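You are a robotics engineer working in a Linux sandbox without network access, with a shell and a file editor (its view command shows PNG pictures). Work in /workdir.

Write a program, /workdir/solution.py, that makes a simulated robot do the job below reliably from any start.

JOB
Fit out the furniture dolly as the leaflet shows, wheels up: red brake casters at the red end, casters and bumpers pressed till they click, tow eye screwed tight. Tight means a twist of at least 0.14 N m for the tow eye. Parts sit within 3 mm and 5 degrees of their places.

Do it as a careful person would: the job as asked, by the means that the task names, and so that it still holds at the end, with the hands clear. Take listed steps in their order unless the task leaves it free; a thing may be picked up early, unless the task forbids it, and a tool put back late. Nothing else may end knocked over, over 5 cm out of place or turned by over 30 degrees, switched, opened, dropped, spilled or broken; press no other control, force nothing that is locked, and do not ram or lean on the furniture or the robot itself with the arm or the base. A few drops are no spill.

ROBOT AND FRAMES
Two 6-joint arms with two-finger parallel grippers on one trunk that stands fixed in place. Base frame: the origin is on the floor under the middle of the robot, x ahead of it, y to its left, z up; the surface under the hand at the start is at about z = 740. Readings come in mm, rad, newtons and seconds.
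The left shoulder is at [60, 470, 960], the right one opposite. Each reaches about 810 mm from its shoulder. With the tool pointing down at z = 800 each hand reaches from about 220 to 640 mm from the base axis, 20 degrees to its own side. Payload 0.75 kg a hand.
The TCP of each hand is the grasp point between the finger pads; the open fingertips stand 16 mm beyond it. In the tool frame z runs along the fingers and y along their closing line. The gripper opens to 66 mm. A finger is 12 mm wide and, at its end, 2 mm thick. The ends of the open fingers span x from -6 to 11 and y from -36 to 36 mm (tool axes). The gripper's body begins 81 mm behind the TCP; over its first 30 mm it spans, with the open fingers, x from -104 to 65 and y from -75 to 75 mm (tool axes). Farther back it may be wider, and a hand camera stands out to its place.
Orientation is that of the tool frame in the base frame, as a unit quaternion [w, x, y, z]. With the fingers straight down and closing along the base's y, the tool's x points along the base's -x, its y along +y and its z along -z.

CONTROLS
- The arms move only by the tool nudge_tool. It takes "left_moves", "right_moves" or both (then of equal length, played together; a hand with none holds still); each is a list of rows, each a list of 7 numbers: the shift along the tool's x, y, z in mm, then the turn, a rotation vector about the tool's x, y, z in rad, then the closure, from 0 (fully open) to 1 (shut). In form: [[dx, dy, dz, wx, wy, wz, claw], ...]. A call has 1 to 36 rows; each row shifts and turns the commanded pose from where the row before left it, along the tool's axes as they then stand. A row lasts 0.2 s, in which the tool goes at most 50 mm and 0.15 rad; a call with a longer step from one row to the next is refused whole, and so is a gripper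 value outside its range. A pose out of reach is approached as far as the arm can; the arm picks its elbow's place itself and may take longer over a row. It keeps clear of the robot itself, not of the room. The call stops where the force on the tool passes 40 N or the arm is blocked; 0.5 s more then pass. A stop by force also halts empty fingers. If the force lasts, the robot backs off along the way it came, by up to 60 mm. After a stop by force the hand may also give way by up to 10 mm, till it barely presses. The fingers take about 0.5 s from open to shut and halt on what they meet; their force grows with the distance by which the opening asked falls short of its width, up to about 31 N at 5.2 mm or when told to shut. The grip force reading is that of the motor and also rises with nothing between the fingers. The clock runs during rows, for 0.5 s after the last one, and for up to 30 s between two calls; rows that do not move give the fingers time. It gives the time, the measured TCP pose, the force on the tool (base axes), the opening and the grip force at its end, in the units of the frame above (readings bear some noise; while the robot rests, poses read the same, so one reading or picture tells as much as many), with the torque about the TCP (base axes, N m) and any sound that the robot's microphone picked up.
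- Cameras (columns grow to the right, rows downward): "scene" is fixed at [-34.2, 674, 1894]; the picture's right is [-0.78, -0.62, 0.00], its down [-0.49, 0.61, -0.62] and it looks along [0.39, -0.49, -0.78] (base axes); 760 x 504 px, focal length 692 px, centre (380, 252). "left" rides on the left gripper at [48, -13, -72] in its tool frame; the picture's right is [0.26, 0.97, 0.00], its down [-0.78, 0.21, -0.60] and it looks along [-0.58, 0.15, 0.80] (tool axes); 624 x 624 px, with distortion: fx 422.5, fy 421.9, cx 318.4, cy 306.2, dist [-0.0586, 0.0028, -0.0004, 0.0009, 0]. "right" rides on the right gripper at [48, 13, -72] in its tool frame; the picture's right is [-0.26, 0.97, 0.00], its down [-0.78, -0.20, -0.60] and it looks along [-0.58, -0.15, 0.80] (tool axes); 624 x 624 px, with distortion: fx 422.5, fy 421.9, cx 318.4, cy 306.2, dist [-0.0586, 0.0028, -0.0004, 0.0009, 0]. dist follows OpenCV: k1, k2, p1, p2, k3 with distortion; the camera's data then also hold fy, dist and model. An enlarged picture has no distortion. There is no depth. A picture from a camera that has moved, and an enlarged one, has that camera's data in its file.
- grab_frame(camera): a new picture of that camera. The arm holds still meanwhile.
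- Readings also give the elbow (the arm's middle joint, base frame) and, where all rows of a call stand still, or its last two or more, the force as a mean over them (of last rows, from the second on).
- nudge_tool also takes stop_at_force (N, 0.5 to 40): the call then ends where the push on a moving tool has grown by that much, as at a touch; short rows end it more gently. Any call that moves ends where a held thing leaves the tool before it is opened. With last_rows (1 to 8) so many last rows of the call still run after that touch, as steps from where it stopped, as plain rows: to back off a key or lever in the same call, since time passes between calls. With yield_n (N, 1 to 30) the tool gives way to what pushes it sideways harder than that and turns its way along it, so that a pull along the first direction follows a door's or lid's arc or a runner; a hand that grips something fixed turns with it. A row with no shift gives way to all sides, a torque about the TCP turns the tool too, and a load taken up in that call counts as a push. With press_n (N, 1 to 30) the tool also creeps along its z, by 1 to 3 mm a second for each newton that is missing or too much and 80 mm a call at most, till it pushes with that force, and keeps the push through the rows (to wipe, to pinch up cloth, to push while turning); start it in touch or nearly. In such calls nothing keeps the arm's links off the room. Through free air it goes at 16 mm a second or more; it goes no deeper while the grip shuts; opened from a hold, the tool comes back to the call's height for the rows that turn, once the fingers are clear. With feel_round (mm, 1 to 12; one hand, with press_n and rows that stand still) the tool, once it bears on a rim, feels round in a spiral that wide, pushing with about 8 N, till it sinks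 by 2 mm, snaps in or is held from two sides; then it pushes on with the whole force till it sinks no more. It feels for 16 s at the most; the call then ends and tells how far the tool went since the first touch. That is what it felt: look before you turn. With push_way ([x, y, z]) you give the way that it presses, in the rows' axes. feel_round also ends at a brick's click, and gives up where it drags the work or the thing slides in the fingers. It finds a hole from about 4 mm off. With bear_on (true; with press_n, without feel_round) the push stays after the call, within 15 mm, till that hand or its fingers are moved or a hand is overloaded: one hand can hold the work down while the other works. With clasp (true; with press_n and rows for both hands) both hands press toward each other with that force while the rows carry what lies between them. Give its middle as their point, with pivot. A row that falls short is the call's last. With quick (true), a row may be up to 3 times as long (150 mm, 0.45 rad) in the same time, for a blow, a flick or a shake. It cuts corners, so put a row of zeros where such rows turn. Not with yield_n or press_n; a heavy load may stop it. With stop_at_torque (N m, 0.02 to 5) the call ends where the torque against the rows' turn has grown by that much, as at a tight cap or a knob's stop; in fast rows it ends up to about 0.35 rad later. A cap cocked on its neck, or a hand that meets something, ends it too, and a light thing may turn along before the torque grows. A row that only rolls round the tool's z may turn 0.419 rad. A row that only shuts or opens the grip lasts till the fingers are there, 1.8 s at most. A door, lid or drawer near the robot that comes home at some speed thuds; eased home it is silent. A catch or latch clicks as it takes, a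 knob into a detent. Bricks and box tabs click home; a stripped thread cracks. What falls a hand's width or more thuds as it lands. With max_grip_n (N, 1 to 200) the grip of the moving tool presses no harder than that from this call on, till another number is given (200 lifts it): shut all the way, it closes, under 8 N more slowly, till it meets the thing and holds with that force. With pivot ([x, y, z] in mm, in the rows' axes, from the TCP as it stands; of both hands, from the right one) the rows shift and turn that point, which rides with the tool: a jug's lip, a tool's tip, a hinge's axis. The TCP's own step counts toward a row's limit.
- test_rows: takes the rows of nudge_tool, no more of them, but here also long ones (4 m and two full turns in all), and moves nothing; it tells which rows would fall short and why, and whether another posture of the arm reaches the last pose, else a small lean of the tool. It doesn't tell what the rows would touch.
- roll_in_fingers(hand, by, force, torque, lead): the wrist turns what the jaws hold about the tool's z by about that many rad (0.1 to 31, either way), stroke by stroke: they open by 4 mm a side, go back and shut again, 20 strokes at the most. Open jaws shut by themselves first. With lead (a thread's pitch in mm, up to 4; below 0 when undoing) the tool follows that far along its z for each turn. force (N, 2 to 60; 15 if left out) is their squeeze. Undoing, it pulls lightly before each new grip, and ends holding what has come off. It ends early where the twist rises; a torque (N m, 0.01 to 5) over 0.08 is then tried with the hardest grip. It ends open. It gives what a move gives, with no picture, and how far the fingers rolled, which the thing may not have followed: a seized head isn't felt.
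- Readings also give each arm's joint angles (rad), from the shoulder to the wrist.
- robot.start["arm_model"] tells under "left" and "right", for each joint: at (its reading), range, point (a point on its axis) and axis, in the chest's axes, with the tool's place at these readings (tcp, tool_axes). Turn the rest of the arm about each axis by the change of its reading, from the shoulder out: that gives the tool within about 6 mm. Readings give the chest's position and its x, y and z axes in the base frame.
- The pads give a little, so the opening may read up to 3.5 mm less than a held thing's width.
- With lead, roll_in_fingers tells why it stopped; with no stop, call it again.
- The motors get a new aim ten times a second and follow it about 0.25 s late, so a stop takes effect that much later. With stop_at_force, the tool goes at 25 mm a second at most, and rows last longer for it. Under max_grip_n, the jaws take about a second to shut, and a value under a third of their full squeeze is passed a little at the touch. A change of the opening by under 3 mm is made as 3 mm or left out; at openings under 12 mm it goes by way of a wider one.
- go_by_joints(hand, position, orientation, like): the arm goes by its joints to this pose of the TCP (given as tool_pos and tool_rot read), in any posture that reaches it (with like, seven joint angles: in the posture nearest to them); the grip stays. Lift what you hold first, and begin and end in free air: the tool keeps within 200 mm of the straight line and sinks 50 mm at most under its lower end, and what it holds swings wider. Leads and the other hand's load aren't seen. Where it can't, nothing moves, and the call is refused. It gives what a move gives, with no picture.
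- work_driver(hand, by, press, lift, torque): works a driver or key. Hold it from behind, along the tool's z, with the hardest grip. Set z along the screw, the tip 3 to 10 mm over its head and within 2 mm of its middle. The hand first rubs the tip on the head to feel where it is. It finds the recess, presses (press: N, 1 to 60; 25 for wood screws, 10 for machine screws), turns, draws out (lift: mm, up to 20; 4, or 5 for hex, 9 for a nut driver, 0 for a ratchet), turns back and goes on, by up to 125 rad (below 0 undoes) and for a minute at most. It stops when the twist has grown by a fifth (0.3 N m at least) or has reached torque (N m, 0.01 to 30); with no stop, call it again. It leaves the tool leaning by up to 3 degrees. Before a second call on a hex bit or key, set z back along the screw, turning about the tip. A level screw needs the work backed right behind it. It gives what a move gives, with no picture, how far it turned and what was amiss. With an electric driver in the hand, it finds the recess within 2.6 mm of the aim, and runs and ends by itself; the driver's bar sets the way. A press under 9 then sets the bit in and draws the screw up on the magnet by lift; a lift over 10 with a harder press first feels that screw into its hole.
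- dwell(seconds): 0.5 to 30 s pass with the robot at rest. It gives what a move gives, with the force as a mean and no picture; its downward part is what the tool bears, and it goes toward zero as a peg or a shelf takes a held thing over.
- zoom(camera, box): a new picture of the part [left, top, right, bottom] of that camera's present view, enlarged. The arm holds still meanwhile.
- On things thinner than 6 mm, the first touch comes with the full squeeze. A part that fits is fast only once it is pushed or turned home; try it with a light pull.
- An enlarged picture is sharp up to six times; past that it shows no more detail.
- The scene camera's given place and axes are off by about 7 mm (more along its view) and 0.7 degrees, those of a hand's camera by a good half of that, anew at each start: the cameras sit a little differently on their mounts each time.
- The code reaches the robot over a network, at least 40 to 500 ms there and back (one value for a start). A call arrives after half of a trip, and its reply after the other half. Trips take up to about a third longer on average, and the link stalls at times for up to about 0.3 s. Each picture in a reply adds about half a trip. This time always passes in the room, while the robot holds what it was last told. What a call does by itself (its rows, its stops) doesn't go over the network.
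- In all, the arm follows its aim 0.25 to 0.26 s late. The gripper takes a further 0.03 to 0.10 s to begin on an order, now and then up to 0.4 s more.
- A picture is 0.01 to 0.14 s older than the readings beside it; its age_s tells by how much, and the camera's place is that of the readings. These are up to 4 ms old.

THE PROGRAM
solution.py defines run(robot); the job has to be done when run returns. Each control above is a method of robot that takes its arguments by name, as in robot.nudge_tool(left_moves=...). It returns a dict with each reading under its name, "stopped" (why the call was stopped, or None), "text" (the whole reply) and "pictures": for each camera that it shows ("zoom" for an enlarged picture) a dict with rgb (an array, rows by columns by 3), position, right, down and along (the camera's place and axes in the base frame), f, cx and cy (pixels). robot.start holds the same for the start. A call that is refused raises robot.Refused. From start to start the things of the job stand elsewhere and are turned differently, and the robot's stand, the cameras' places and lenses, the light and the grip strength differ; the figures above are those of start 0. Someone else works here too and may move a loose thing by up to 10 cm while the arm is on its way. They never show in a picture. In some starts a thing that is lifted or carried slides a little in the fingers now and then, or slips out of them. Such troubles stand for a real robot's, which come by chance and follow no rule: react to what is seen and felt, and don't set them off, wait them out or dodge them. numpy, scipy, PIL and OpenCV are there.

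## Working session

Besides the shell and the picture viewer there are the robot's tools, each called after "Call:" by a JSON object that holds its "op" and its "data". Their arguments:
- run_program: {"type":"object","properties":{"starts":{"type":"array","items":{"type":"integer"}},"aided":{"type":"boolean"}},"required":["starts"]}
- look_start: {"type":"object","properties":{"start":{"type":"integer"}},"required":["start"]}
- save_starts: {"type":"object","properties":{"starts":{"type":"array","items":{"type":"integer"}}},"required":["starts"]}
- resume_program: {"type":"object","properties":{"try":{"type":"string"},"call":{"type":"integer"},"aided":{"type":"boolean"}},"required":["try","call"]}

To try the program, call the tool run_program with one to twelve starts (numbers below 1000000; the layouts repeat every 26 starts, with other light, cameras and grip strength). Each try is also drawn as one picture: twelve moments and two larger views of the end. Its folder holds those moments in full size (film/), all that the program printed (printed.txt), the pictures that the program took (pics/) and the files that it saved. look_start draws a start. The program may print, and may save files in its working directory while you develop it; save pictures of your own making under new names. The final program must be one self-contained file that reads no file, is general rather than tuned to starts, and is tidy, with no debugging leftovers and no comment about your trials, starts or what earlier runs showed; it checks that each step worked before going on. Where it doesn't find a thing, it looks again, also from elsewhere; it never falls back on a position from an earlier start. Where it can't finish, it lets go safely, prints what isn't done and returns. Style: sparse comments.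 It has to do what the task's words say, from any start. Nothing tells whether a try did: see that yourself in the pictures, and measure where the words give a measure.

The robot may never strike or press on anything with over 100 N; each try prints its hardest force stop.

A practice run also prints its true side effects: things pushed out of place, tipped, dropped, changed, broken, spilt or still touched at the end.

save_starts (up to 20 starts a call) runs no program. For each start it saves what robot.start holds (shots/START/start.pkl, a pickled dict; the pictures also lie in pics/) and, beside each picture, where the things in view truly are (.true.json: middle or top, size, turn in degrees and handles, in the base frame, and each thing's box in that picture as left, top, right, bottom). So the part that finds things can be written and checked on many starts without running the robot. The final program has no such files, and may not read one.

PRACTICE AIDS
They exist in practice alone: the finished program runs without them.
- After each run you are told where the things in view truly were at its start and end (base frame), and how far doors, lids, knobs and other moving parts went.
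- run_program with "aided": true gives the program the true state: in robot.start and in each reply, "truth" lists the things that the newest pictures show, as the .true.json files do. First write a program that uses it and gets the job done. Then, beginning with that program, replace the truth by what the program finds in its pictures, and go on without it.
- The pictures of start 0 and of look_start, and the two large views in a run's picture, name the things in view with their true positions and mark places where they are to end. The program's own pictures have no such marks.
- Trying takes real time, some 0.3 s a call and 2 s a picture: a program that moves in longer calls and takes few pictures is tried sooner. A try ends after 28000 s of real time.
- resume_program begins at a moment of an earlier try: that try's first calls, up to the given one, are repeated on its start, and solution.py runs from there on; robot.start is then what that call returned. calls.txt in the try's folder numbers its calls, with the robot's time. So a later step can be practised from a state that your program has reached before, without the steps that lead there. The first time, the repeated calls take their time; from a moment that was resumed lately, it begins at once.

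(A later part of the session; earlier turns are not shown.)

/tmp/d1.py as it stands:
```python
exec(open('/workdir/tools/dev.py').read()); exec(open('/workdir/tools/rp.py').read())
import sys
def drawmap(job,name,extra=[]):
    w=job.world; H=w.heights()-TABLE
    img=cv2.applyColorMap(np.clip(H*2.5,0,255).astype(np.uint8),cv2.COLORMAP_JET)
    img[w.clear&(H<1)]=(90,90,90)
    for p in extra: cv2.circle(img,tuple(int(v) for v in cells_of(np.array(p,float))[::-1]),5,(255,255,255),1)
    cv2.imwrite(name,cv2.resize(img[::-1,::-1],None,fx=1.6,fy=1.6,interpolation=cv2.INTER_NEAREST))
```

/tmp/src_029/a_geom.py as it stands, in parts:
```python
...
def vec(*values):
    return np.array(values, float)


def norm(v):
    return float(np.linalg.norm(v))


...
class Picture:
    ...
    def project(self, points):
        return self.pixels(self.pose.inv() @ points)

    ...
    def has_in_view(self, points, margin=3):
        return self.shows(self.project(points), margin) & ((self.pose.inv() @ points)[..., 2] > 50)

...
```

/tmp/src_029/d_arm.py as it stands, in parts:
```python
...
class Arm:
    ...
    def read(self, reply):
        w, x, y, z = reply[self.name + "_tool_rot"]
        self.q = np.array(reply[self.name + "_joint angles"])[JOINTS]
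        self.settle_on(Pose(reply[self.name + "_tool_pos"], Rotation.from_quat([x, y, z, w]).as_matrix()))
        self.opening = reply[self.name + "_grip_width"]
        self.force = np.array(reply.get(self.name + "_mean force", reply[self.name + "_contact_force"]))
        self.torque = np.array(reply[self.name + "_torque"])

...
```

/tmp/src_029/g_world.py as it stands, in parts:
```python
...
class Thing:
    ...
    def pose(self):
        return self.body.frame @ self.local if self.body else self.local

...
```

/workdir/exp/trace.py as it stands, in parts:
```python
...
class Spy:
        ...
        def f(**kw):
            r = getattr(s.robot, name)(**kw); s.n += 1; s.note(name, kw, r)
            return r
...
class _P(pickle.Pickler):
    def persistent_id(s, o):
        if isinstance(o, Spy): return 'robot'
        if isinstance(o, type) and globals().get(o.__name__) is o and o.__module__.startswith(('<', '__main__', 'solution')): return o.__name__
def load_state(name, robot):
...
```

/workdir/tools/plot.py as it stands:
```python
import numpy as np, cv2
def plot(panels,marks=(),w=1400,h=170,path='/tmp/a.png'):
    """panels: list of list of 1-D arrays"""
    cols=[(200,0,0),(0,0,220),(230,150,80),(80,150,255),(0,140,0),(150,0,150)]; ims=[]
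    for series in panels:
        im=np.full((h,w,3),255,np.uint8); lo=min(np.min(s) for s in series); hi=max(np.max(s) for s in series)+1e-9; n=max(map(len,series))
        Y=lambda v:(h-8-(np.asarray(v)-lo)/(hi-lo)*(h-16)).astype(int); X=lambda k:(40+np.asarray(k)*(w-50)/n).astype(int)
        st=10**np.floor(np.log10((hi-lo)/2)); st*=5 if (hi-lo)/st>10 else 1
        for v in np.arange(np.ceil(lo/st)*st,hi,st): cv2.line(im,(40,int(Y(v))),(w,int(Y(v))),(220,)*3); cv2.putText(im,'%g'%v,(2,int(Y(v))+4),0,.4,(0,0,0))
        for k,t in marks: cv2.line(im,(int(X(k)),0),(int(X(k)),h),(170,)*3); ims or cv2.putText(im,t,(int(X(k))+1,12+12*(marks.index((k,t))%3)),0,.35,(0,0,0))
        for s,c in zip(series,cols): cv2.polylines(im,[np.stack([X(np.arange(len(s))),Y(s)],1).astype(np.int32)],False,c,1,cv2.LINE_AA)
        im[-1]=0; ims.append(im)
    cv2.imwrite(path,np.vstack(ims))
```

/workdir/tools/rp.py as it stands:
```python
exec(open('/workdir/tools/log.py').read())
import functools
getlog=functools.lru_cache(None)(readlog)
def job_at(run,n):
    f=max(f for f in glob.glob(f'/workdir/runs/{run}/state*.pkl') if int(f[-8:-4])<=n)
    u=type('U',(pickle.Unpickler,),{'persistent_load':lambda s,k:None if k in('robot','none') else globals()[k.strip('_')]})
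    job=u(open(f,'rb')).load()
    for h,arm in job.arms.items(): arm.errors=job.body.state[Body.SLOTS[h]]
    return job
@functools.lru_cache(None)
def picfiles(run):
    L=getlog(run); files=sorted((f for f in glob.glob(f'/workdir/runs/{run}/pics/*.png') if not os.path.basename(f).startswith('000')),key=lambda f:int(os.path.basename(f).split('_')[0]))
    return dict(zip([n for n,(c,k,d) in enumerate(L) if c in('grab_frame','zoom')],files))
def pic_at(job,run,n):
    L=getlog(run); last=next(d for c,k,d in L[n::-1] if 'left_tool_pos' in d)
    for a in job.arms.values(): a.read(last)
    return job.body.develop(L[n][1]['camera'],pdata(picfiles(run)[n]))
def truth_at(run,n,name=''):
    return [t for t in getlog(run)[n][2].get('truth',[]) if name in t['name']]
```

Call:
{"op": "run_program", "data": {"starts": [20,21,23,25,35,36,38], "aided": true}}

```text
start 20: the program ran to its end; ended at 2059 s after 719 calls; force stops 0; side effects: none; picture: runs/029_start20/film.png
truly, at the start (base frame, mm): dolly frame middle [510.0, -47.0, 760.0], turned -90.0 degrees; caster bushing middle [283.0, -83.0, 759.0], turned -148.0 degrees; caster bushing middle [678.0, 233.0, 759.0], turned -31.0 degrees; caster bushing middle [308.0, 63.0, 759.0], turned 167.0 degrees; caster bushing middle [292.0, 117.0, 759.0], turned 110.0 degrees; plain caster middle [436.0, -275.0, 784.0], turned 5.0 degrees; plain caster middle [458.0, -415.0, 771.0], turned -87.0 degrees; brake caster middle [526.0, -268.0, 784.0], turned 5.0 degrees; brake caster middle [531.0, -338.0, 784.0], turned 5.0 degrees; end bumper middle [375.0, 195.0, 753.0], turned -7.0 degrees; end bumper middle [326.0, -210.0, 753.0], turned 116.0 degrees; tow eye middle [570.0, 217.0, 789.0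], turned -87.0 degrees; caster wheel middle [448.0, -274.0, 817.0], turned to -0.0 degrees (shut 0.0, open 360.0); caster wheel middle [528.0, -268.0, 817.0], turned to 0.0 degrees (shut 0.0, open 360.0); caster wheel middle [533.0, -337.0, 817.0], turned to 0.0 degrees (shut 0.0, open 360.0); caster block middle [477.0, -307.0, 757.0], turned -85.0 degrees
truly, at the end (base frame, mm): dolly frame middle [388.0, -33.0, 760.0], turned -111.0 degrees; caster bushing middle [267.0, -121.0, 772.0], turned -141.0 degrees; caster bushing middle [354.0, 113.0, 772.0], turned -165.0 degrees; caster bushing middle [509.0, 56.0, 772.0], turned 137.0 degrees; plain caster middle [510.0, 58.0, 801.0], turned 56.0 degrees; plain caster middle [355.0, 116.0, 801.0], turned 82.0 degrees; brake caster middle [273.0, -111.0, 801.0], turned 57.0 degrees; end bumper middle [441.0, 110.0, 775.0], turned -110.0 degrees; end bumper middle [335.0, -175.0, 775.0], turned 70.0 degrees; tow eye middle [311.0, -4.0, 796.0], turned -86.0 degrees; worn brake middle [330.0, -575.0, 756.0], turned 90.0 degrees; scrap tray middle [480.0, -478.0, 754.0], turned -89.0 degrees; caster block middle [473.0, -310.0, 757.0], turned -85.0 degrees; tension knob middle [330.0, -670.0, 752.0], turned 90.0 degrees; film dispenser stand middle [455.0, -625.0, 817.0], turned -90.0 degrees; caster wheel middle [356.0, 127.0, 834.0], turned to 19.9 degrees (shut 0.0, open 360.0)
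truly, parts that move: caster wheel turns from 0 (shut) to 360 (open) degrees: -0 at the start, -0 to -0 on the way, -0 at the end; caster wheel turns from 0 (shut) to 360 (open) degrees: 0 at the start, 0 to 0 on the way, 0 at the end; caster wheel turns from 0 (shut) to 360 (open) degrees: 0 at the start, 0 to 0 on the way, 0 at the end; caster wheel turns from 0 (shut) to 360 (open) degrees: 20 at the start, 20 to 20 on the way, 20 at the end; caster wheel turns from 0 (shut) to 360 (open) degrees: 20 at the start, -0 to 20 on the way, 19.9 at the end; caster wheel turns from 0 (shut) to 360 (open) degrees: 0 at the start, 0 to 0 on the way, 0 at the end; caster wheel turns from 0 (shut) to 360 (open) degrees: 0 at the start, 0 to 0 on the way, 0 at the end; caster wheel turns from 0 (shut) to 360 (open) degrees: -0 at the start, -0 to -0 on the way, 0 at the end
The dolly is fitted out.

start 21: the program ran to its end; ended at 1675 s after 796 calls; force stops 0; side effects: none; picture: runs/029_start21/film.png
truly, at the start (base frame, mm): dolly frame middle [525.0, 90.0, 760.0], turned -90.0 degrees; caster bushing middle [340.0, 76.0, 759.0], turned -129.0 degrees; caster bushing middle [524.0, 402.0, 764.0], turned -156.0 degrees; caster bushing middle [380.0, 192.0, 759.0], turned 112.0 degrees; caster bushing middle [385.0, 396.0, 759.0], turned -37.0 degrees; plain caster middle [497.0, -128.0, 784.0], turned -12.0 degrees; plain caster middle [472.0, -276.0, 756.0], turned 85.0 degrees; brake caster middle [560.0, -92.0, 769.0], turned -163.0 degrees; brake caster middle [569.0, -216.0, 784.0], turned -12.0 degrees; end bumper middle [398.0, 336.0, 753.0], turned -89.0 degrees; end bumper middle [363.0, -203.0, 753.0], turned 10.0 degrees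; tow eye middle [591.0, 338.0, 789.0], turned -87.0 degrees; caster wheel middle [508.0, -131.0, 817.0], turned to 0.0 degrees (shut 0.0, open 360.0); caster wheel middle [551.0, -69.0, 791.0], turned to -2.9 degrees (shut 0.0, open 360.0); caster block middle [526.0, -170.0, 757.0], turned -102.0 degrees; caster wheel middle [571.0, -216.0, 817.0], turned to 0.0 degrees (shut 0.0, open 360.0)
truly, at the end (base frame, mm): dolly frame middle [353.0, 92.0, 760.0], turned -95.0 degrees; caster bushing middle [446.0, 210.0, 772.0], turned 59.0 degrees; caster bushing middle [281.0, 224.0, 772.0], turned 9.0 degrees; caster bushing middle [260.0, -25.0, 772.0], turned -121.0 degrees; plain caster middle [283.0, 225.0, 801.0], turned 48.0 degrees; plain caster middle [447.0, 208.0, 801.0], turned -46.0 degrees; brake caster middle [433.0, -48.0, 801.0], turned -46.0 degrees; brake caster middle [678.0, -253.0, 760.0], turned 7.0 degrees; end bumper middle [365.0, 244.0, 775.0], turned -95.0 degrees; end bumper middle [340.0, -59.0, 775.0], turned -95.0 degrees; tow eye middle [271.0, 99.0, 796.0], turned -75.0 degrees; worn brake middle [380.0, -475.0, 756.0], turned 90.0 degrees; caster wheel middle [290.0, 234.0, 834.0], turned to -0.0 degrees (shut 0.0, open 360.0); tension knob middle [380.0, -570.0, 752.0], turned 90.0 degrees; top hub middle [380.0, -660.0, 756.0], turned 90.0 degrees; film dispenser stand middle [505.0, -525.0, 817.0], turned -90.0 degrees
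truly, parts that move: caster wheel turns from 0 (shut) to 360 (open) degrees: 0 at the start, 0 to 0 on the way, -0 at the end; caster wheel turns from 0 (shut) to 360 (open) degrees: -2.9 at the start, -3 to -2.9 on the way, -3 at the end; caster wheel turns from 0 (shut) to 360 (open) degrees: 0 at the start, 0 to 0 on the way, 0 at the end; caster wheel turns from 0 (shut) to 360 (open) degrees: -2.9 at the start, -2.9 to 96.1 on the way, -0 at the end; caster wheel turns from 0 (shut) to 360 (open) degrees: 0 at the start, 0 to 0 on the way, 0 at the end; caster wheel turns from 0 (shut) to 360 (open) degrees: -0.5 at the start, -0.5 to -0.5 on the way, -0.5 at the end; caster wheel turns from 0 (shut) to 360 (open) degrees: -0 at the start, -0 to -0 on the way, -0 at the end; caster wheel turns from 0 (shut) to 360 (open) degrees: -0.5 at the start, -0.5 to -0.5 on the way, -0.5 at the end
Stopped: no brake caster is to be found
Not done: a brake caster at the red end

start 23: the program ran to its end; ended at 1197 s after 595 calls; force stops 0; side effects: none; picture: runs/029_start23/film.png
truly, at the start (base frame, mm): dolly frame middle [530.0, 117.0, 760.0], turned 97.0 degrees; caster bushing middle [558.0, 453.0, 759.0], turned -67.0 degrees; caster bushing middle [349.0, 162.0, 759.0], turned -46.0 degrees; caster bushing middle [340.0, 444.0, 759.0], turned -151.0 degrees; caster bushing middle [302.0, 242.0, 759.0], turned 87.0 degrees; plain caster middle [443.0, -105.0, 784.0], turned 0.0 degrees; plain caster middle [443.0, -175.0, 784.0], turned 0.0 degrees; brake caster middle [532.0, -105.0, 784.0], turned 0.0 degrees; brake caster middle [593.0, -177.0, 758.0], turned -68.0 degrees; end bumper middle [317.0, 356.0, 753.0], turned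 -9.0 degrees; end bumper middle [310.0, -128.0, 753.0], turned -31.0 degrees; tow eye middle [610.0, 377.0, 789.0], turned -92.0 degrees; caster wheel middle [454.0, -105.0, 817.0], turned to -0.0 degrees (shut 0.0, open 360.0); caster wheel middle [454.0, -175.0, 817.0], turned to 0.0 degrees (shut 0.0, open 360.0); caster wheel middle [534.0, -105.0, 817.0], turned to 0.0 degrees (shut 0.0, open 360.0); caster block middle [480.0, -140.0, 757.0], turned -90.0 degrees
truly, at the end (base frame, mm): dolly frame middle [423.0, 147.0, 760.0], turned 84.0 degrees; caster bushing middle [327.0, 31.0, 772.0], turned 136.0 degrees; caster bushing middle [491.0, 13.0, 772.0], turned 130.0 degrees; caster bushing middle [519.0, 262.0, 772.0], turned 139.0 degrees; caster bushing middle [355.0, 280.0, 772.0], turned -19.0 degrees; plain caster middle [493.0, 15.0, 801.0], turned 58.0 degrees; brake caster middle [525.0, 272.0, 801.0], turned 59.0 degrees; brake caster middle [357.0, 292.0, 801.0], turned 83.0 degrees; end bumper middle [440.0, 298.0, 775.0], turned -96.0 degrees; end bumper middle [406.0, -4.0, 775.0], turned -97.0 degrees; tow eye middle [506.0, 137.0, 796.0], turned -61.0 degrees; caster wheel middle [357.0, 294.0, 834.0], turned to 73.3 degrees (shut 0.0, open 360.0); worn brake middle [330.0, -425.0, 756.0], turned 90.0 degrees; tension knob middle [330.0, -520.0, 752.0], turned 90.0 degrees; film dispenser stand middle [455.0, -475.0, 817.0], turned -90.0 degrees; top hub middle [330.0, -610.0, 756.0], turned 90.0 degrees
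truly, parts that move: caster wheel turns from 0 (shut) to 360 (open) degrees: -0 at the start, -0 to -0 on the way, -0 at the end; caster wheel turns from 0 (shut) to 360 (open) degrees: 0 at the start, 0 to 0 on the way, 0 at the end; caster wheel turns from 0 (shut) to 360 (open) degrees: 0 at the start, 0 to 0 on the way, 0 at the end; caster wheel turns from 0 (shut) to 360 (open) degrees: -11.1 at the start, -11.5 to -11.1 on the way, -11.5 at the end; caster wheel turns from 0 (shut) to 360 (open) degrees: -0 at the start, -0.3 to 73.3 on the way, 73.3 at the end; caster wheel turns from 0 (shut) to 360 (open) degrees: -0 at the start, -0 to -0 on the way, -0 at the end; caster wheel turns from 0 (shut) to 360 (open) degrees: -0 at the start, -0 to -0 on the way, -0 at the end; caster wheel turns from 0 (shut) to 360 (open) degrees: 0 at the start, 0 to 0 on the way, 0 at the end
The dolly is fitted out.

start 25: the program ran to its end; ended at 1309 s after 655 calls; force stops 0; side effects: none; picture: runs/029_start25/film.png
truly, at the start (base frame, mm): dolly frame middle [493.0, 2.0, 760.0], turned -86.0 degrees; caster bushing middle [650.0, 42.0, 759.0], turned -167.0 degrees; caster bushing middle [651.0, -80.0, 759.0], turned -73.0 degrees; caster bushing middle [331.0, 125.0, 759.0], turned -22.0 degrees; caster bushing middle [670.0, 259.0, 759.0], turned -77.0 degrees; plain caster middle [435.0, -236.0, 784.0], turned 16.0 degrees; plain caster middle [471.0, -332.0, 783.0], turned 76.0 degrees; brake caster middle [521.0, -211.0, 784.0], turned 16.0 degrees; brake caster middle [540.0, -278.0, 784.0], turned 16.0 degrees; end bumper middle [337.0, 322.0, 753.0], turned 113.0 degrees; end bumper middle [342.0, -242.0, 753.0],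 turned 140.0 degrees; tow eye middle [568.0, 279.0, 789.0], turned -88.0 degrees; caster wheel middle [446.0, -233.0, 817.0], turned to -0.0 degrees (shut 0.0, open 360.0); caster wheel middle [523.0, -211.0, 817.0], turned to 0.0 degrees (shut 0.0, open 360.0); bushing block middle [513.0, 277.0, 757.0], turned -88.0 degrees; caster wheel middle [474.0, -325.0, 817.0], turned to -0.3 degrees (shut 0.0, open 360.0)
truly, at the end (base frame, mm): dolly frame middle [430.0, 2.0, 760.0], turned -81.0 degrees; caster bushing middle [330.0, 113.0, 772.0], turned 143.0 degrees; caster bushing middle [532.0, -109.0, 772.0], turned -60.0 degrees; caster bushing middle [492.0, 138.0, 772.0], turned -54.0 degrees; plain caster middle [330.0, 115.0, 801.0], turned 64.0 degrees; plain caster middle [493.0, 140.0, 801.0], turned 64.0 degrees; brake caster middle [541.0, -101.0, 801.0], turned 39.0 degrees; brake caster middle [378.0, -127.0, 801.0], turned 39.0 degrees; end bumper middle [407.0, 152.0, 775.0], turned -81.0 degrees; end bumper middle [454.0, -148.0, 775.0], turned 99.0 degrees; tow eye middle [349.0, -11.0, 796.0], turned 114.0 degrees; worn brake middle [380.0, -525.0, 756.0], turned 90.0 degrees; tension knob middle [380.0, -620.0, 752.0], turned 90.0 degrees; scrap tray middle [530.0, -422.0, 754.0], turned -90.0 degrees; caster block middle [476.0, -263.0, 757.0], turned -73.0 degrees; film dispenser stand middle [505.0, -575.0, 817.0], turned -90.0 degrees
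truly, parts that move: caster wheel turns from 0 (shut) to 360 (open) degrees: -0 at the start, -0 to -0 on the way, -0 at the end; caster wheel turns from 0 (shut) to 360 (open) degrees: 0 at the start, 0 to 0 on the way, 0 at the end; caster wheel turns from 0 (shut) to 360 (open) degrees: -0.3 at the start, -0.3 to -0.3 on the way, -0.3 at the end; caster wheel turns from 0 (shut) to 360 (open) degrees: -0.3 at the start, -0.3 to -0.3 on the way, -0.3 at the end; caster wheel turns from 0 (shut) to 360 (open) degrees: 0 at the start, 0 to 0 on the way, 0 at the end; caster wheel turns from 0 (shut) to 360 (open) degrees: -0.3 at the start, -0.3 to -0.3 on the way, -0.3 at the end; caster wheel turns from 0 (shut) to 360 (open) degrees: -0.3 at the start, -0.3 to -0.3 on the way, -0.3 at the end; caster wheel turns from 0 (shut) to 360 (open) degrees: -0.3 at the start, -0.3 to -0.3 on the way, -0.3 at the end
The dolly is fitted out.

start 35: the program ran to its end; ended at 1233 s after 565 calls; force stops 0; side effects: none; picture: runs/029_start35/film.png
truly, at the start (base frame, mm): dolly frame middle [542.0, 29.0, 760.0], turned -11.0 degrees; caster bushing middle [681.0, 402.0, 759.0], turned 39.0 degrees; caster bushing middle [500.0, 246.0, 759.0], turned 62.0 degrees; caster bushing middle [679.0, 236.0, 759.0], turned -13.0 degrees; caster bushing middle [366.0, 380.0, 759.0], turned -26.0 degrees; plain caster middle [441.0, -191.0, 784.0], turned 4.0 degrees; plain caster middle [446.0, -260.0, 784.0], turned 4.0 degrees; brake caster middle [531.0, -184.0, 784.0], turned 4.0 degrees; brake caster middle [535.0, -254.0, 784.0], turned 4.0 degrees; end bumper middle [353.0, 296.0, 753.0], turned 124.0 degrees; end bumper middle [356.0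, -174.0, 753.0], turned 1.0 degrees; tow eye middle [602.0, 331.0, 789.0], turned -88.0 degrees; caster wheel middle [453.0, -190.0, 817.0], turned to -0.0 degrees (shut 0.0, open 360.0); caster wheel middle [458.0, -260.0, 817.0], turned to -0.0 degrees (shut 0.0, open 360.0); caster wheel middle [533.0, -184.0, 817.0], turned to 0.0 degrees (shut 0.0, open 360.0); caster block middle [481.0, -223.0, 757.0], turned -86.0 degrees
truly, at the end (base frame, mm): dolly frame middle [415.0, -32.0, 760.0], turned 3.0 degrees; caster bushing middle [294.0, -121.0, 772.0], turned -36.0 degrees; caster bushing middle [544.0, -109.0, 772.0], turned 145.0 degrees; caster bushing middle [286.0, 44.0, 772.0], turned -145.0 degrees; caster bushing middle [536.0, 56.0, 772.0], turned -141.0 degrees; plain caster middle [287.0, 46.0, 801.0], turned 75.0 degrees; plain caster middle [295.0, -118.0, 801.0], turned 74.0 degrees; brake caster middle [543.0, 65.0, 801.0], turned 51.0 degrees; brake caster middle [551.0, -99.0, 801.0], turned 50.0 degrees; end bumper middle [567.0, -25.0, 775.0], turned -177.0 degrees; end bumper middle [263.0, -40.0, 775.0], turned -178.0 degrees; tow eye middle [419.0, -115.0, 796.0], turned -68.0 degrees; worn brake middle [380.0, -475.0, 756.0], turned 90.0 degrees; tension knob middle [380.0, -570.0, 752.0], turned 90.0 degrees; top hub middle [380.0, -660.0, 756.0], turned 90.0 degrees; film dispenser stand middle [505.0, -525.0, 817.0], turned -90.0 degrees
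truly, parts that move: caster wheel turns from 0 (shut) to 360 (open) degrees: -0 at the start, -0 to -0 on the way, -0 at the end; caster wheel turns from 0 (shut) to 360 (open) degrees: -0 at the start, -0 to -0 on the way, -0 at the end; caster wheel turns from 0 (shut) to 360 (open) degrees: 0 at the start, 0 to 0 on the way, 0 at the end; caster wheel turns from 0 (shut) to 360 (open) degrees: 0 at the start, 0 to 0 on the way, -0 at the end; caster wheel turns from 0 (shut) to 360 (open) degrees: 0 at the start, 0 to 0 on the way, 0 at the end; caster wheel turns from 0 (shut) to 360 (open) degrees: -0 at the start, -0 to -0 on the way, 0 at the end; caster wheel turns from 0 (shut) to 360 (open) degrees: -0 at the start, -0 to -0 on the way, -0 at the end; caster wheel turns from 0 (shut) to 360 (open) degrees: 0 at the start, 0 to 0 on the way, 0 at the end
The dolly is fitted out.

start 36: the program ran to its end; ended at 469 s after 157 calls; force stops 0; side effects: none; picture: runs/029_start36/film.png
truly, at the start (base frame, mm): dolly frame middle [534.0, -16.0, 760.0], turned 96.0 degrees; caster bushing middle [387.0, 260.0, 759.0], turned 99.0 degrees; caster bushing middle [330.0, 246.0, 759.0], turned 154.0 degrees; caster bushing middle [368.0, 67.0, 759.0], turned -98.0 degrees; caster bushing middle [278.0, 231.0, 759.0], turned 0.0 degrees; plain caster middle [487.0, -244.0, 784.0], turned 5.0 degrees; plain caster middle [488.0, -378.0, 756.0], turned -107.0 degrees; brake caster middle [576.0, -236.0, 784.0], turned 5.0 degrees; brake caster middle [582.0, -306.0, 784.0], turned 5.0 degrees; end bumper middle [331.0, 159.0, 753.0], turned 180.0 degrees; end bumper middle [329.0, -251.0, 753.0], turned -21.0 degrees; tow eye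 middle [586.0, 239.0, 789.0], turned -99.0 degrees; caster wheel middle [498.0, -243.0, 817.0], turned to -0.0 degrees (shut 0.0, open 360.0); bushing block middle [532.0, 249.0, 757.0], turned -99.0 degrees; caster wheel middle [578.0, -236.0, 817.0], turned to 0.0 degrees (shut 0.0, open 360.0)
truly, at the end (base frame, mm): dolly frame middle [534.0, -15.0, 760.0], turned 96.0 degrees; caster bushing middle [387.0, 260.0, 759.0], turned 99.0 degrees; caster bushing middle [330.0, 246.0, 759.0], turned 154.0 degrees; caster bushing middle [368.0, 67.0, 759.0], turned -98.0 degrees; caster bushing middle [278.0, 231.0, 759.0], turned 0.0 degrees; plain caster middle [487.0, -244.0, 784.0], turned 5.0 degrees; plain caster middle [488.0, -378.0, 756.0], turned -107.0 degrees; brake caster middle [576.0, -236.0, 784.0], turned 5.0 degrees; brake caster middle [582.0, -306.0, 784.0], turned 5.0 degrees; end bumper middle [415.0, 174.0, 757.0], turned -105.0 degrees; end bumper middle [517.0, 136.0, 775.0], turned -83.0 degrees; tow eye middle [586.0, 240.0, 789.0], turned -100.0 degrees; worn brake middle [330.0, -575.0, 756.0], turned 90.0 degrees; caster wheel middle [453.0, -380.0, 753.0], turned to 0.0 degrees (shut 0.0, open 360.0); scrap tray middle [480.0, -472.0, 754.0], turned -90.0 degrees; tension knob middle [330.0, -670.0, 752.0], turned 90.0 degrees
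truly, parts that move: caster wheel turns from 0 (shut) to 360 (open) degrees: -0 at the start, -0 to -0 on the way, -0 at the end; caster wheel turns from 0 (shut) to 360 (open) degrees: 0 at the start, 0 to 0 on the way, 0 at the end; caster wheel turns from 0 (shut) to 360 (open) degrees: 0 at the start, 0 to 0 on the way, 0 at the end; caster wheel turns from 0 (shut) to 360 (open) degrees: 0 at the start, 0 to 0 on the way, 0 at the end; caster wheel turns from 0 (shut) to 360 (open) degrees: 0 at the start, 0 to 0 on the way, 0 at the end
Not done: the bumper at the plain end; the tow eye; a bushing at the plain end; a bushing at the plain end; a bushing at the red end; a bushing at the red end; a plain caster at the plain end; a plain caster at the plain end; a brake caster at the red end; a brake caster at the red end

start 38: the program ran to its end; ended at 945 s after 365 calls; force stops 0; side effects: none; picture: runs/029_start38/film.png
truly, at the start (base frame, mm): dolly frame middle [458.0, 9.0, 760.0], turned -89.0 degrees; caster bushing middle [617.0, 281.0, 759.0], turned 86.0 degrees; caster bushing middle [304.0, 23.0, 759.0], turned 29.0 degrees; caster bushing middle [621.0, 172.0, 759.0], turned 42.0 degrees; caster bushing middle [331.0, 311.0, 759.0], turned 151.0 degrees; plain caster middle [456.0, -202.0, 784.0], turned 4.0 degrees; plain caster middle [371.0, -307.0, 756.0], turned 25.0 degrees; brake caster middle [546.0, -196.0, 784.0], turned 4.0 degrees; brake caster middle [531.0, -323.0, 754.0], turned 82.0 degrees; end bumper middle [309.0, 214.0, 753.0], turned -92.0 degrees; end bumper middle [301.0, -230.0, 753.0], turned -11.0 degrees; tow eye middle [527.0, 272.0, 789.0], turned -80.0 degrees; caster wheel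 middle [468.0, -201.0, 817.0], turned to 0.0 degrees (shut 0.0, open 360.0); bushing block middle [472.0, 263.0, 757.0], turned -80.0 degrees; caster wheel middle [548.0, -196.0, 817.0], turned to 0.0 degrees (shut 0.0, open 360.0); caster wheel middle [368.0, -272.0, 753.0], turned to 7.0 degrees (shut 0.0, open 360.0)
truly, at the end (base frame, mm): dolly frame middle [352.0, 8.0, 760.0], turned -89.0 degrees; caster bushing middle [617.0, 281.0, 759.0], turned 86.0 degrees; caster bushing middle [410.0, 283.0, 765.0], turned 59.0 degrees; caster bushing middle [621.0, 172.0, 759.0], turned 42.0 degrees; caster bushing middle [331.0, 311.0, 759.0], turned 151.0 degrees; plain caster middle [456.0, -202.0, 784.0], turned 4.0 degrees; plain caster middle [371.0, -307.0, 756.0], turned 25.0 degrees; brake caster middle [546.0, -196.0, 784.0], turned 4.0 degrees; brake caster middle [531.0, -323.0, 754.0], turned 82.0 degrees; end bumper middle [349.0, 160.0, 775.0], turned 91.0 degrees; end bumper middle [354.0, -144.0, 775.0], turned 91.0 degrees; tow eye middle [417.0, 185.0, 751.0], turned 88.0 degrees; worn brake middle [330.0, -525.0, 756.0], turned 90.0 degrees; tension knob middle [330.0, -620.0, 752.0], turned 90.0 degrees; caster wheel middle [368.0, -272.0, 753.0], turned to 7.0 degrees (shut 0.0, open 360.0); scrap tray middle [480.0, -422.0, 754.0], turned -90.0 degrees
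truly, parts that move: caster wheel turns from 0 (shut) to 360 (open) degrees: 0 at the start, 0 to 0 on the way, 0 at the end; caster wheel turns from 0 (shut) to 360 (open) degrees: 0 at the start, 0 to 0 on the way, 0 at the end; caster wheel turns from 0 (shut) to 360 (open) degrees: 7 at the start, 7 to 7 on the way, 7 at the end; caster wheel turns from 0 (shut) to 360 (open) degrees: -0 at the start, -0 to -0 on the way, -0 at the end; caster wheel turns from 0 (shut) to 360 (open) degrees: 7 at the start, 7 to 7 on the way, 7 at the end
Stopped: no eye is to be found
Not done: the tow eye; a bushing at the plain end; a bushing at the plain end; a bushing at the red end; a bushing at the red end; a plain caster at the plain end; a plain caster at the plain end; a brake caster at the red end; a brake caster at the red end
```

```bash
cd /workdir; grep -n "FORCED\|!!\|STOPPED\|===" runs/029_start3[568]/trace.txt | cut -c1-170 | grep -v "fill bushing\|fill plain\|fill brake" | head -70; grep -n "!!\|STOPPED" runs/029_start21/trace.txt | cut -c1-150
```

```text
runs/029_start35/trace.txt:325:  42   92  === fill bumper cpu 77
runs/029_start35/trace.txt:346:  52  147     FORCED DROP [378.2, 165.1, 837.2]
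runs/029_start35/trace.txt:347:  52  147    !! Trouble approach the held thing left the tool
runs/029_start35/trace.txt:350:  55  153  === fill bumper cpu 79
runs/029_start35/trace.txt:401:  84  211  === fill bumper cpu 85
runs/029_start35/trace.txt:427:  95  242       FORCED DROP [497.7, 238.5, 854.6]
runs/029_start35/trace.txt:428:  95  242      !! Trouble approach the held thing left the tool
runs/029_start35/trace.txt:431:  98  248  === fill bumper cpu 88
runs/029_start35/trace.txt:514: 165  384  === fill bumper cpu 96
runs/029_start35/trace.txt:559: 190  430  === fill eye cpu 99
runs/029_start35/trace.txt:579: 200  455     FORCED DROP [601.5, 330.6, 848.4]
runs/029_start35/trace.txt:580: 200  455    !! Trouble approach the held thing left the tool
runs/029_start35/trace.txt:583: 203  460  === fill eye cpu 100
runs/029_start35/trace.txt:661: 286  724       STOPPED stopped in row 6 (left hand): the torque grew by the amount asked; the commanded pose is n
runs/029_start36/trace.txt:257:  42   92  === fill bumper cpu 63
runs/029_start36/trace.txt:280:  52  146     FORCED DROP [465.2, 166.2, 841.8]
runs/029_start36/trace.txt:281:  52  146    !! Trouble approach the held thing left the tool
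runs/029_start36/trace.txt:284:  55  152  === fill bumper cpu 65
runs/029_start36/trace.txt:376: 106  258  === fill bumper cpu 75
runs/029_start36/trace.txt:438: 108  275   !! Trouble grasp the bumper cannot be reached
runs/029_start36/trace.txt:441: 110  279  === fill bumper cpu 88
runs/029_start36/trace.txt:503: 112  293   !! Trouble grasp the bumper cannot be reached
runs/029_start36/trace.txt:506: 114  297  === fill bumper cpu 102
runs/029_start36/trace.txt:568: 116  311   !! Trouble grasp the bumper cannot be reached
runs/029_start36/trace.txt:571: 118  314  === fill bumper cpu 115
runs/029_start36/trace.txt:633: 120  328   !! Trouble grasp the bumper cannot be reached
runs/029_start36/trace.txt:636: 122  332  === fill bumper cpu 128
runs/029_start36/trace.txt:698: 124  345   !! Trouble grasp the bumper cannot be reached
runs/029_start36/trace.txt:701: 126  349  === fill bumper cpu 140
runs/029_start36/trace.txt:763: 128  362   !! Trouble grasp the bumper cannot be reached
runs/029_start36/trace.txt:766: 130  366  === fill bumper cpu 153
runs/029_start36/trace.txt:828: 132  379   !! Trouble grasp the bumper cannot be reached
runs/029_start36/trace.txt:831: 134  382  === fill bumper cpu 165
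runs/029_start36/trace.txt:893: 136  395   !! Trouble grasp the bumper cannot be reached
runs/029_start36/trace.txt:896: 138  399  === fill bumper cpu 176
runs/029_start36/trace.txt:958: 140  412   !! Trouble grasp the bumper cannot be reached
runs/029_start36/trace.txt:961: 142  415  === fill bumper cpu 188
runs/029_start36/trace.txt:1023: 144  427   !! Trouble grasp the bumper cannot be reached
runs/029_start36/trace.txt:1026: 146  431  === fill bumper cpu 200
runs/029_start36/trace.txt:1088: 148  442   !! Trouble grasp the bumper cannot be reached
runs/029_start36/trace.txt:1091: 150  446  === fill bumper cpu 211
runs/029_start36/trace.txt:1153: 152  458   !! Trouble grasp the bumper cannot be reached
runs/029_start38/trace.txt:322:  42  106  === fill bumper cpu 77
runs/029_start38/trace.txt:343:  56  171     FORCED DROP [310.0, 209.6, 842.1]
runs/029_start38/trace.txt:344:  56  171    !! Trouble approach the held thing left the tool
runs/029_start38/trace.txt:347:  59  178  === fill bumper cpu 78
runs/029_start38/trace.txt:398:  85  240  === fill bumper cpu 84
runs/029_start38/trace.txt:415: 104  289  === fill bumper cpu 86
runs/029_start38/trace.txt:440: 117  320       FORCED DROP [314.1, 40.6, 856.0]
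runs/029_start38/trace.txt:441: 117  320      !! Trouble approach the held thing left the tool
runs/029_start38/trace.txt:444: 120  326  === fill bumper cpu 90
runs/029_start38/trace.txt:512: 177  467  === fill bumper cpu 99
runs/029_start38/trace.txt:554: 202  518  === fill eye cpu 102
runs/029_start38/trace.txt:575: 216  551     FORCED DROP [465.6, 211.5, 849.8]
runs/029_start38/trace.txt:576: 216  551    !! Trouble approach the held thing left the tool
runs/029_start38/trace.txt:579: 219  558  === fill eye cpu 103
638: 114  230   !! Trouble grasp the bumper is not between the fingers
765: 229  545       STOPPED stopped in row 7 (left hand): the torque grew by the amount asked; the commanded pose is n
1198: 550 1087       STOPPED stopped in row 4 (right hand): the held thing left the tool; the commanded pose is now the
1199: 550 1087    !! Trouble approach stopped in row 4 (right hand): the held thing left the tool; the commanded pose 
1327: 594 1218   !! Trouble grasp the brake caster is not where it was
```

```bash
cd /workdir && sed -n 1178,1200p runs/029_start21/trace.txt | cut -c1-140; sed -n 1200,1345p runs/029_start21/trace.txt | grep -v " \. " | cut -c1-140; sed -n 1305,1327p runs/029_start21/trace.txt | cut -c1-140; cat > /tmp/q1.py <<'E'
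exec(open('/tmp/d1.py').read())
run='029_start21'
last=None
for n in range(540,796):
    T=[(t['centre'],t.get('tilt')) for t in truth_at(run,n,'brake caster')]
    if T and T!=last: print(n,getlog(run)[n][1].get('camera'),T); last=T
E
python3 /tmp/q1.py | head -40
```

```text
 539 1071  press_home = True
 539 1071  === fill brake caster cpu 170
 539 1071  cheapest seat[125, 82] = (0.0 brake caster(562,-227,31|-11/2))
 539 1071  take brake caster(562,-227,31|-11/2) True
 539 1071   grasp brake caster(562,-227,31|-11/2) True
 539 1071    first  = (0.0 right grip15)
 541 1076    . caster block 0.95/218 moved [-1.  -1.8 -1. ] 1deg true[-4, 9, 3]/0
 541 1076    . tray 0.75/61 moved [-1.9  3.8  3.9] 0deg true[4, -3, -11]/0
 541 1076    . brake caster 0.78/142 moved [-2.1  1.2  0.4] 2deg true[-3, 9, 4]/0
 541 1076    . brake caster 0.79/147 moved [-0.5  0.2  0.2] 1deg true[-3, 8, 4]/0
 541 1076    first  = (0.0 right grip15)
 543 1079    . brake caster 0.72/254 moved [0.8 0.3 0.3] 2deg true[-4, 8, 4]/0
 546 1083    trim 2 [ 0.2 -1.6 -1.1] -> [ 0.2 -0.   1.1]
 547 1084    grip [25.4]
 547 1084   grasp = R
 549 1086   . brake caster 0.87/224 moved [ 1.8 -0.3 -0.8] 3deg true[-4, 8, 3]/1
 549 1086  next right = (0.1 goal (430,-129,51|42/0) None)
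 549 1086  press_home R (430,-129,51|42/0) seat[125, 82]
 549 1086   enter R (430,-129,51|42/0)
 549 1086    approach R (430,-129,51|42/0) 35.0
 550 1087       STOPPED stopped in row 4 (right hand): the held thing left the tool; the commanded pose is now the
 550 1087    !! Trouble approach stopped in row 4 (right hand): the held thing left the tool; the commanded pose 
 550 1087  empty_hands 
 550 1087  empty_hands 
 550 1087   come_up 
 553 1092  === fill brake caster cpu 171
 555 1094  scene_views 
 560 1103  scene_views = 
 570 1127   first  = (15.9 left grip-0)
 570 1127   first  = (inf left grip54)
 570 1127  cheapest seat[125, 82] = (15.9 brake caster(568,-100,20|-160/48))
 570 1127  shift_frame seat[125, 82] 15.9
 570 1127    first  = (15.9 left grip-0)
 570 1127    first  = (inf left grip54)
 570 1127   cheapest seat[125, 82] = (15.9 brake caster(568,-100,20|-160/48))
 570 1127    first  = (15.2 left grip-0)
 570 1127    first  = (inf left grip54)
 570 1127   cheapest seat[125, 82] = (15.2 brake caster(568,-100,20|-160/48))
 570 1127    first  = (inf left grip54)
 570 1127    first  = (inf left grip54)
 570 1127   cheapest seat[125, 82] = (inf brake caster(568,-100,20|-160/48))
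 570 1127    first  = (13.1 left grip-0)
 570 1127    first  = (inf left grip54)
 570 1127   cheapest seat[125, 82] = (13.1 brake caster(568,-100,20|-160/48))
 570 1127    first  = (12.9 left grip-0)
 570 1127    first  = (inf left grip54)
 570 1127   cheapest seat[125, 82] = (12.9 brake caster(568,-100,20|-160/48))
 570 1127    first  = (inf left grip54)
 570 1127    first  = (inf left grip54)
 570 1127   cheapest seat[125, 82] = (inf brake caster(568,-100,20|-160/48))
 570 1127    first  = (16.1 left grip-0)
 570 1127    first  = (inf left grip54)
 570 1127   cheapest seat[125, 82] = (16.1 brake caster(568,-100,20|-160/48))
 570 1127    first  = (14.3 left grip-0)
 570 1127    first  = (inf left grip54)
 570 1127   cheapest seat[125, 82] = (14.3 brake caster(568,-100,20|-160/48))
 570 1127    first  = (12.3 left grip-0)
 570 1127    first  = (inf left grip54)
 570 1127   cheapest seat[125, 82] = (12.3 brake caster(568,-100,20|-160/48))
 570 1127   slide_frame (375,11,0|-102/0)->(360,86,0|-95/0)['(-70,-82,-696|0/164)', '(73,82,-696|0/148)']
 574 1155    trim 0 [ 0.7 -1.  -1.2] -> [ 0.7 -1.  -1.2]
 575 1156    trim 0 [-0.2 -0.6  0.4] -> [-0.2 -0.6  0.4]
 582 1167    trim 4 [-1.   1.2 -1.5] -> [ 0.2  0.2 -0.4]
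 583 1168    trim 0 [ 0.6 -0.1  0.2] -> [ 0.6 -0.1  0.2]
 584 1169    grip [54.9, 54.9]
 592 1188  shift_frame = True
 592 1188  === fill brake caster cpu 199
 592 1188   first  = (12.3 left grip-0)
 592 1188   first  = (inf left grip54)
 592 1188  cheapest seat[125, 82] = (12.3 brake caster(568,-100,20|-160/48))
 592 1188  shift_frame seat[125, 82] 12.3
 592 1188    first  = (15.9 left grip-0)
 592 1188    first  = (inf left grip54)
 592 1188   cheapest seat[125, 82] = (15.9 brake caster(568,-100,20|-160/48))
 592 1188    first  = (12.3 left grip-0)
 592 1188    first  = (inf left grip54)
 592 1188   cheapest seat[125, 82] = (12.3 brake caster(568,-100,20|-160/48))
 592 1188    first  = (14.6 left grip-0)
 592 1188    first  = (inf left grip54)
 592 1188   cheapest seat[125, 82] = (14.6 brake caster(568,-100,20|-160/48))
 592 1188    first  = (12.6 left grip-0)
 592 1188    first  = (inf left grip54)
 592 1188   cheapest seat[125, 82] = (12.6 brake caster(568,-100,20|-160/48))
 592 1188    first  = (12.9 left grip-0)
 592 1188    first  = (inf left grip54)
 592 1188   cheapest seat[125, 82] = (12.9 brake caster(568,-100,20|-160/48))
 592 1188    first  = (13.1 left grip-0)
 592 1188    first  = (inf left grip54)
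 592 1188   cheapest seat[125, 82] = (13.1 brake caster(568,-100,20|-160/48))
 592 1188    first  = (12.7 left grip-0)
 592 1188    first  = (inf left grip54)
 592 1188   cheapest seat[125, 82] = (12.7 brake caster(568,-100,20|-160/48))
 592 1188    first  = (14.6 left grip-0)
 592 1188    first  = (inf left grip54)
 592 1188   cheapest seat[125, 82] = (14.6 brake caster(568,-100,20|-160/48))
 592 1188    first  = (14.4 left grip-0)
 592 1188    first  = (inf left grip54)
 592 1188   cheapest seat[125, 82] = (14.4 brake caster(568,-100,20|-160/48))
 592 1188    first  = (15.4 left grip-0)
 592 1188    first  = (inf left grip54)
 592 1188   cheapest seat[125, 82] = (15.4 brake caster(568,-100,20|-160/48))
 592 1188    first  = (16.7 left grip-0)
 592 1188    first  = (inf left grip54)
 592 1188   cheapest seat[125, 82] = (16.7 brake caster(568,-100,20|-160/48))
 592 1188    first  = (inf left grip54)
 592 1188    first  = (inf left grip54)
 592 1188   cheapest seat[125, 82] = (inf brake caster(568,-100,20|-160/48))
 592 1188    first  = (16.0 left grip-0)
 592 1188    first  = (inf left grip54)
 592 1188   cheapest seat[125, 82] = (16.0 brake caster(568,-100,20|-160/48))
 592 1188    first  = (14.1 left grip-0)
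 592 1188    first  = (inf left grip54)
 592 1188   cheapest seat[125, 82] = (14.1 brake caster(568,-100,20|-160/48))
 592 1188    first  = (inf left grip54)
 592 1188    first  = (inf left grip54)
 592 1188   cheapest seat[125, 82] = (inf brake caster(568,-100,20|-160/48))
 592 1188    first  = (16.1 left grip-0)
 592 1188    first  = (inf left grip54)
 592 1188   cheapest seat[125, 82] = (16.1 brake caster(568,-100,20|-160/48))
 592 1188    first  = (15.9 left grip-0)
 592 1188    first  = (inf left grip54)
 592 1188   cheapest seat[125, 82] = (15.9 brake caster(568,-100,20|-160/48))
 592 1188    first  = (inf left grip54)
 592 1188    first  = (inf left grip54)
 592 1188   cheapest seat[125, 82] = (inf brake caster(568,-100,20|-160/48))
 592 1188  shift_frame = False
 592 1188  take brake caster(568,-100,20|-160/48) True
 592 1188   grasp brake caster(568,-100,20|-160/48) True
 592 1188    first  = (12.3 left grip-0)
 594 1218   !! Trouble grasp the brake caster is not where it was
 594 1218  empty_hands 
 594 1218   come_up 
 596 1222  === fill brake caster cpu 224
 599 1232  scene_views 
 604 1240  scene_views = 
 592 1188    first  = (14.1 left grip-0)
 592 1188    first  = (inf left grip54)
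 592 1188   cheapest seat[125, 82] = (14.1 brake caster(568,-100,20|-160/48))
 592 1188    first  = (inf left grip54)
 592 1188    first  = (inf left grip54)
 592 1188   cheapest seat[125, 82] = (inf brake caster(568,-100,20|-160/48))
 592 1188    first  = (16.1 left grip-0)
 592 1188    first  = (inf left grip54)
 592 1188   cheapest seat[125, 82] = (16.1 brake caster(568,-100,20|-160/48))
 592 1188    first  = (15.9 left grip-0)
 592 1188    first  = (inf left grip54)
 592 1188   cheapest seat[125, 82] = (15.9 brake caster(568,-100,20|-160/48))
 592 1188    first  = (inf left grip54)
 592 1188    first  = (inf left grip54)
 592 1188   cheapest seat[125, 82] = (inf brake caster(568,-100,20|-160/48))
 592 1188  shift_frame = False
 592 1188  take brake caster(568,-100,20|-160/48) True
 592 1188   grasp brake caster(568,-100,20|-160/48) True
 592 1188    first  = (12.3 left grip-0)
 594 1218    . brake caster 0.28/44 moved [  7.3 -12.6  -0.9] 5deg true[8, 21, -13]/91
 594 1218    . brake caster 0.58/81 moved [ 2.6 -1.7  2.8] 3deg true[-7, -16, -3]/91
 594 1218    . brake caster 0.30/44 moved [  8.1 -15.4  -4.2] 5deg true[8, 24, -9]/91
 594 1218   !! Trouble grasp the brake caster is not where it was
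540 None [([563.0, -93.0, 754.0], 91), ([569.0, -220.0, 784.0], 0)]
548 None [([563.0, -93.0, 754.0], 91), ([567.0, -222.0, 822.0], 1)]
550 None [([563.0, -93.0, 754.0], 91), ([678.0, -253.0, 760.0], 49)]
661 None [([563.0, -93.0, 754.0], 90), ([678.0, -253.0, 760.0], 49)]
662 None [([562.0, -97.0, 781.0], 89), ([678.0, -253.0, 760.0], 49)]
663 right [([562.0, -96.0, 782.0], 89), ([678.0, -253.0, 760.0], 49)]
664 None [([378.0, 16.0, 884.0], 68), ([678.0, -253.0, 760.0], 49)]
666 None [([377.0, 16.0, 885.0], 68), ([678.0, -253.0, 760.0], 49)]
667 None [([377.0, 16.0, 886.0], 68), ([678.0, -253.0, 760.0], 49)]
671 None [([376.0, 16.0, 886.0], 68), ([678.0, -253.0, 760.0], 49)]
673 None [([376.0, 16.0, 887.0], 68), ([678.0, -253.0, 760.0], 49)]
677 None [([398.0, -47.0, 861.0], 2), ([678.0, -253.0, 760.0], 49)]
679 None [([434.0, -46.0, 837.0], 3), ([678.0, -253.0, 760.0], 49)]
681 None [([431.0, -48.0, 834.0], 2), ([678.0, -253.0, 760.0], 49)]
682 None [([435.0, -47.0, 835.0], 2), ([678.0, -253.0, 760.0], 49)]
683 None [([432.0, -48.0, 823.0], 2), ([678.0, -253.0, 760.0], 49)]
684 None [([433.0, -48.0, 817.0], 3), ([678.0, -253.0, 760.0], 49)]
685 None [([433.0, -48.0, 811.0], 2), ([678.0, -253.0, 760.0], 49)]
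686 None [([433.0, -48.0, 807.0], 2), ([678.0, -253.0, 760.0], 49)]
687 None [([433.0, -48.0, 806.0], 2), ([678.0, -253.0, 760.0], 49)]
688 None [([433.0, -48.0, 804.0], 2), ([678.0, -253.0, 760.0], 49)]
689 None [([433.0, -48.0, 803.0], 2), ([678.0, -253.0, 760.0], 49)]
690 None [([433.0, -48.0, 801.0], 0), ([678.0, -253.0, 760.0], 49)]
```

```bash
cd /workdir && cat > /tmp/crop.py <<'E'
exec(open('/tmp/d1.py').read())
def crops(run,P,lo,hi,half=80,most=21,job=None):
    job=job or job_at(run,hi); out=[]
    for n in picfiles(run):
        if not lo<=n<=hi: continue
        pic=pic_at(job,run,n)
        if pic.has_in_view(P,0):
            px=pic.project(P[None])[0]; s=pic.f[0]/norm(P-pic.pose.p); h=int(min(half*s,300))
            img=cv2.copyMakeBorder(np.clip(pic.rgb,0,255).astype(np.uint8),h,h,h,h,0); x,y=px.astype(int)+h
            c=cv2.resize(img[y-h:y+h,x-h:x+h,::-1],(220,220),interpolation=cv2.INTER_CUBIC); cv2.putText(c,'%d %s %.1f'%(n,pic.camera[0],s),(2,14),0,.5,(0,255,0)); out.append((-s,n,c))
    out=[c for _,n,c in sorted(sorted(out,key=lambda o:o[0])[:most],key=lambda o:o[1])]
    while len(out)%6: out.append(0*out[0])
    return np.vstack([np.hstack(out[k:k+6]) for k in range(0,len(out),6)])
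if __name__=='__main__' and len(sys.argv)>1 and sys.argv[1]=='go':
    cv2.imwrite('/tmp/a.png',np.vstack([crops('029_start21',vec(678,-253,760),551,796,most=6),crops('029_start36',vec(415,174,757),53,157,most=6),crops('029_start38',vec(417,185,751),217,365,most=12)]))
E
python3 /tmp/crop.py go
```

```text
(no output)
```

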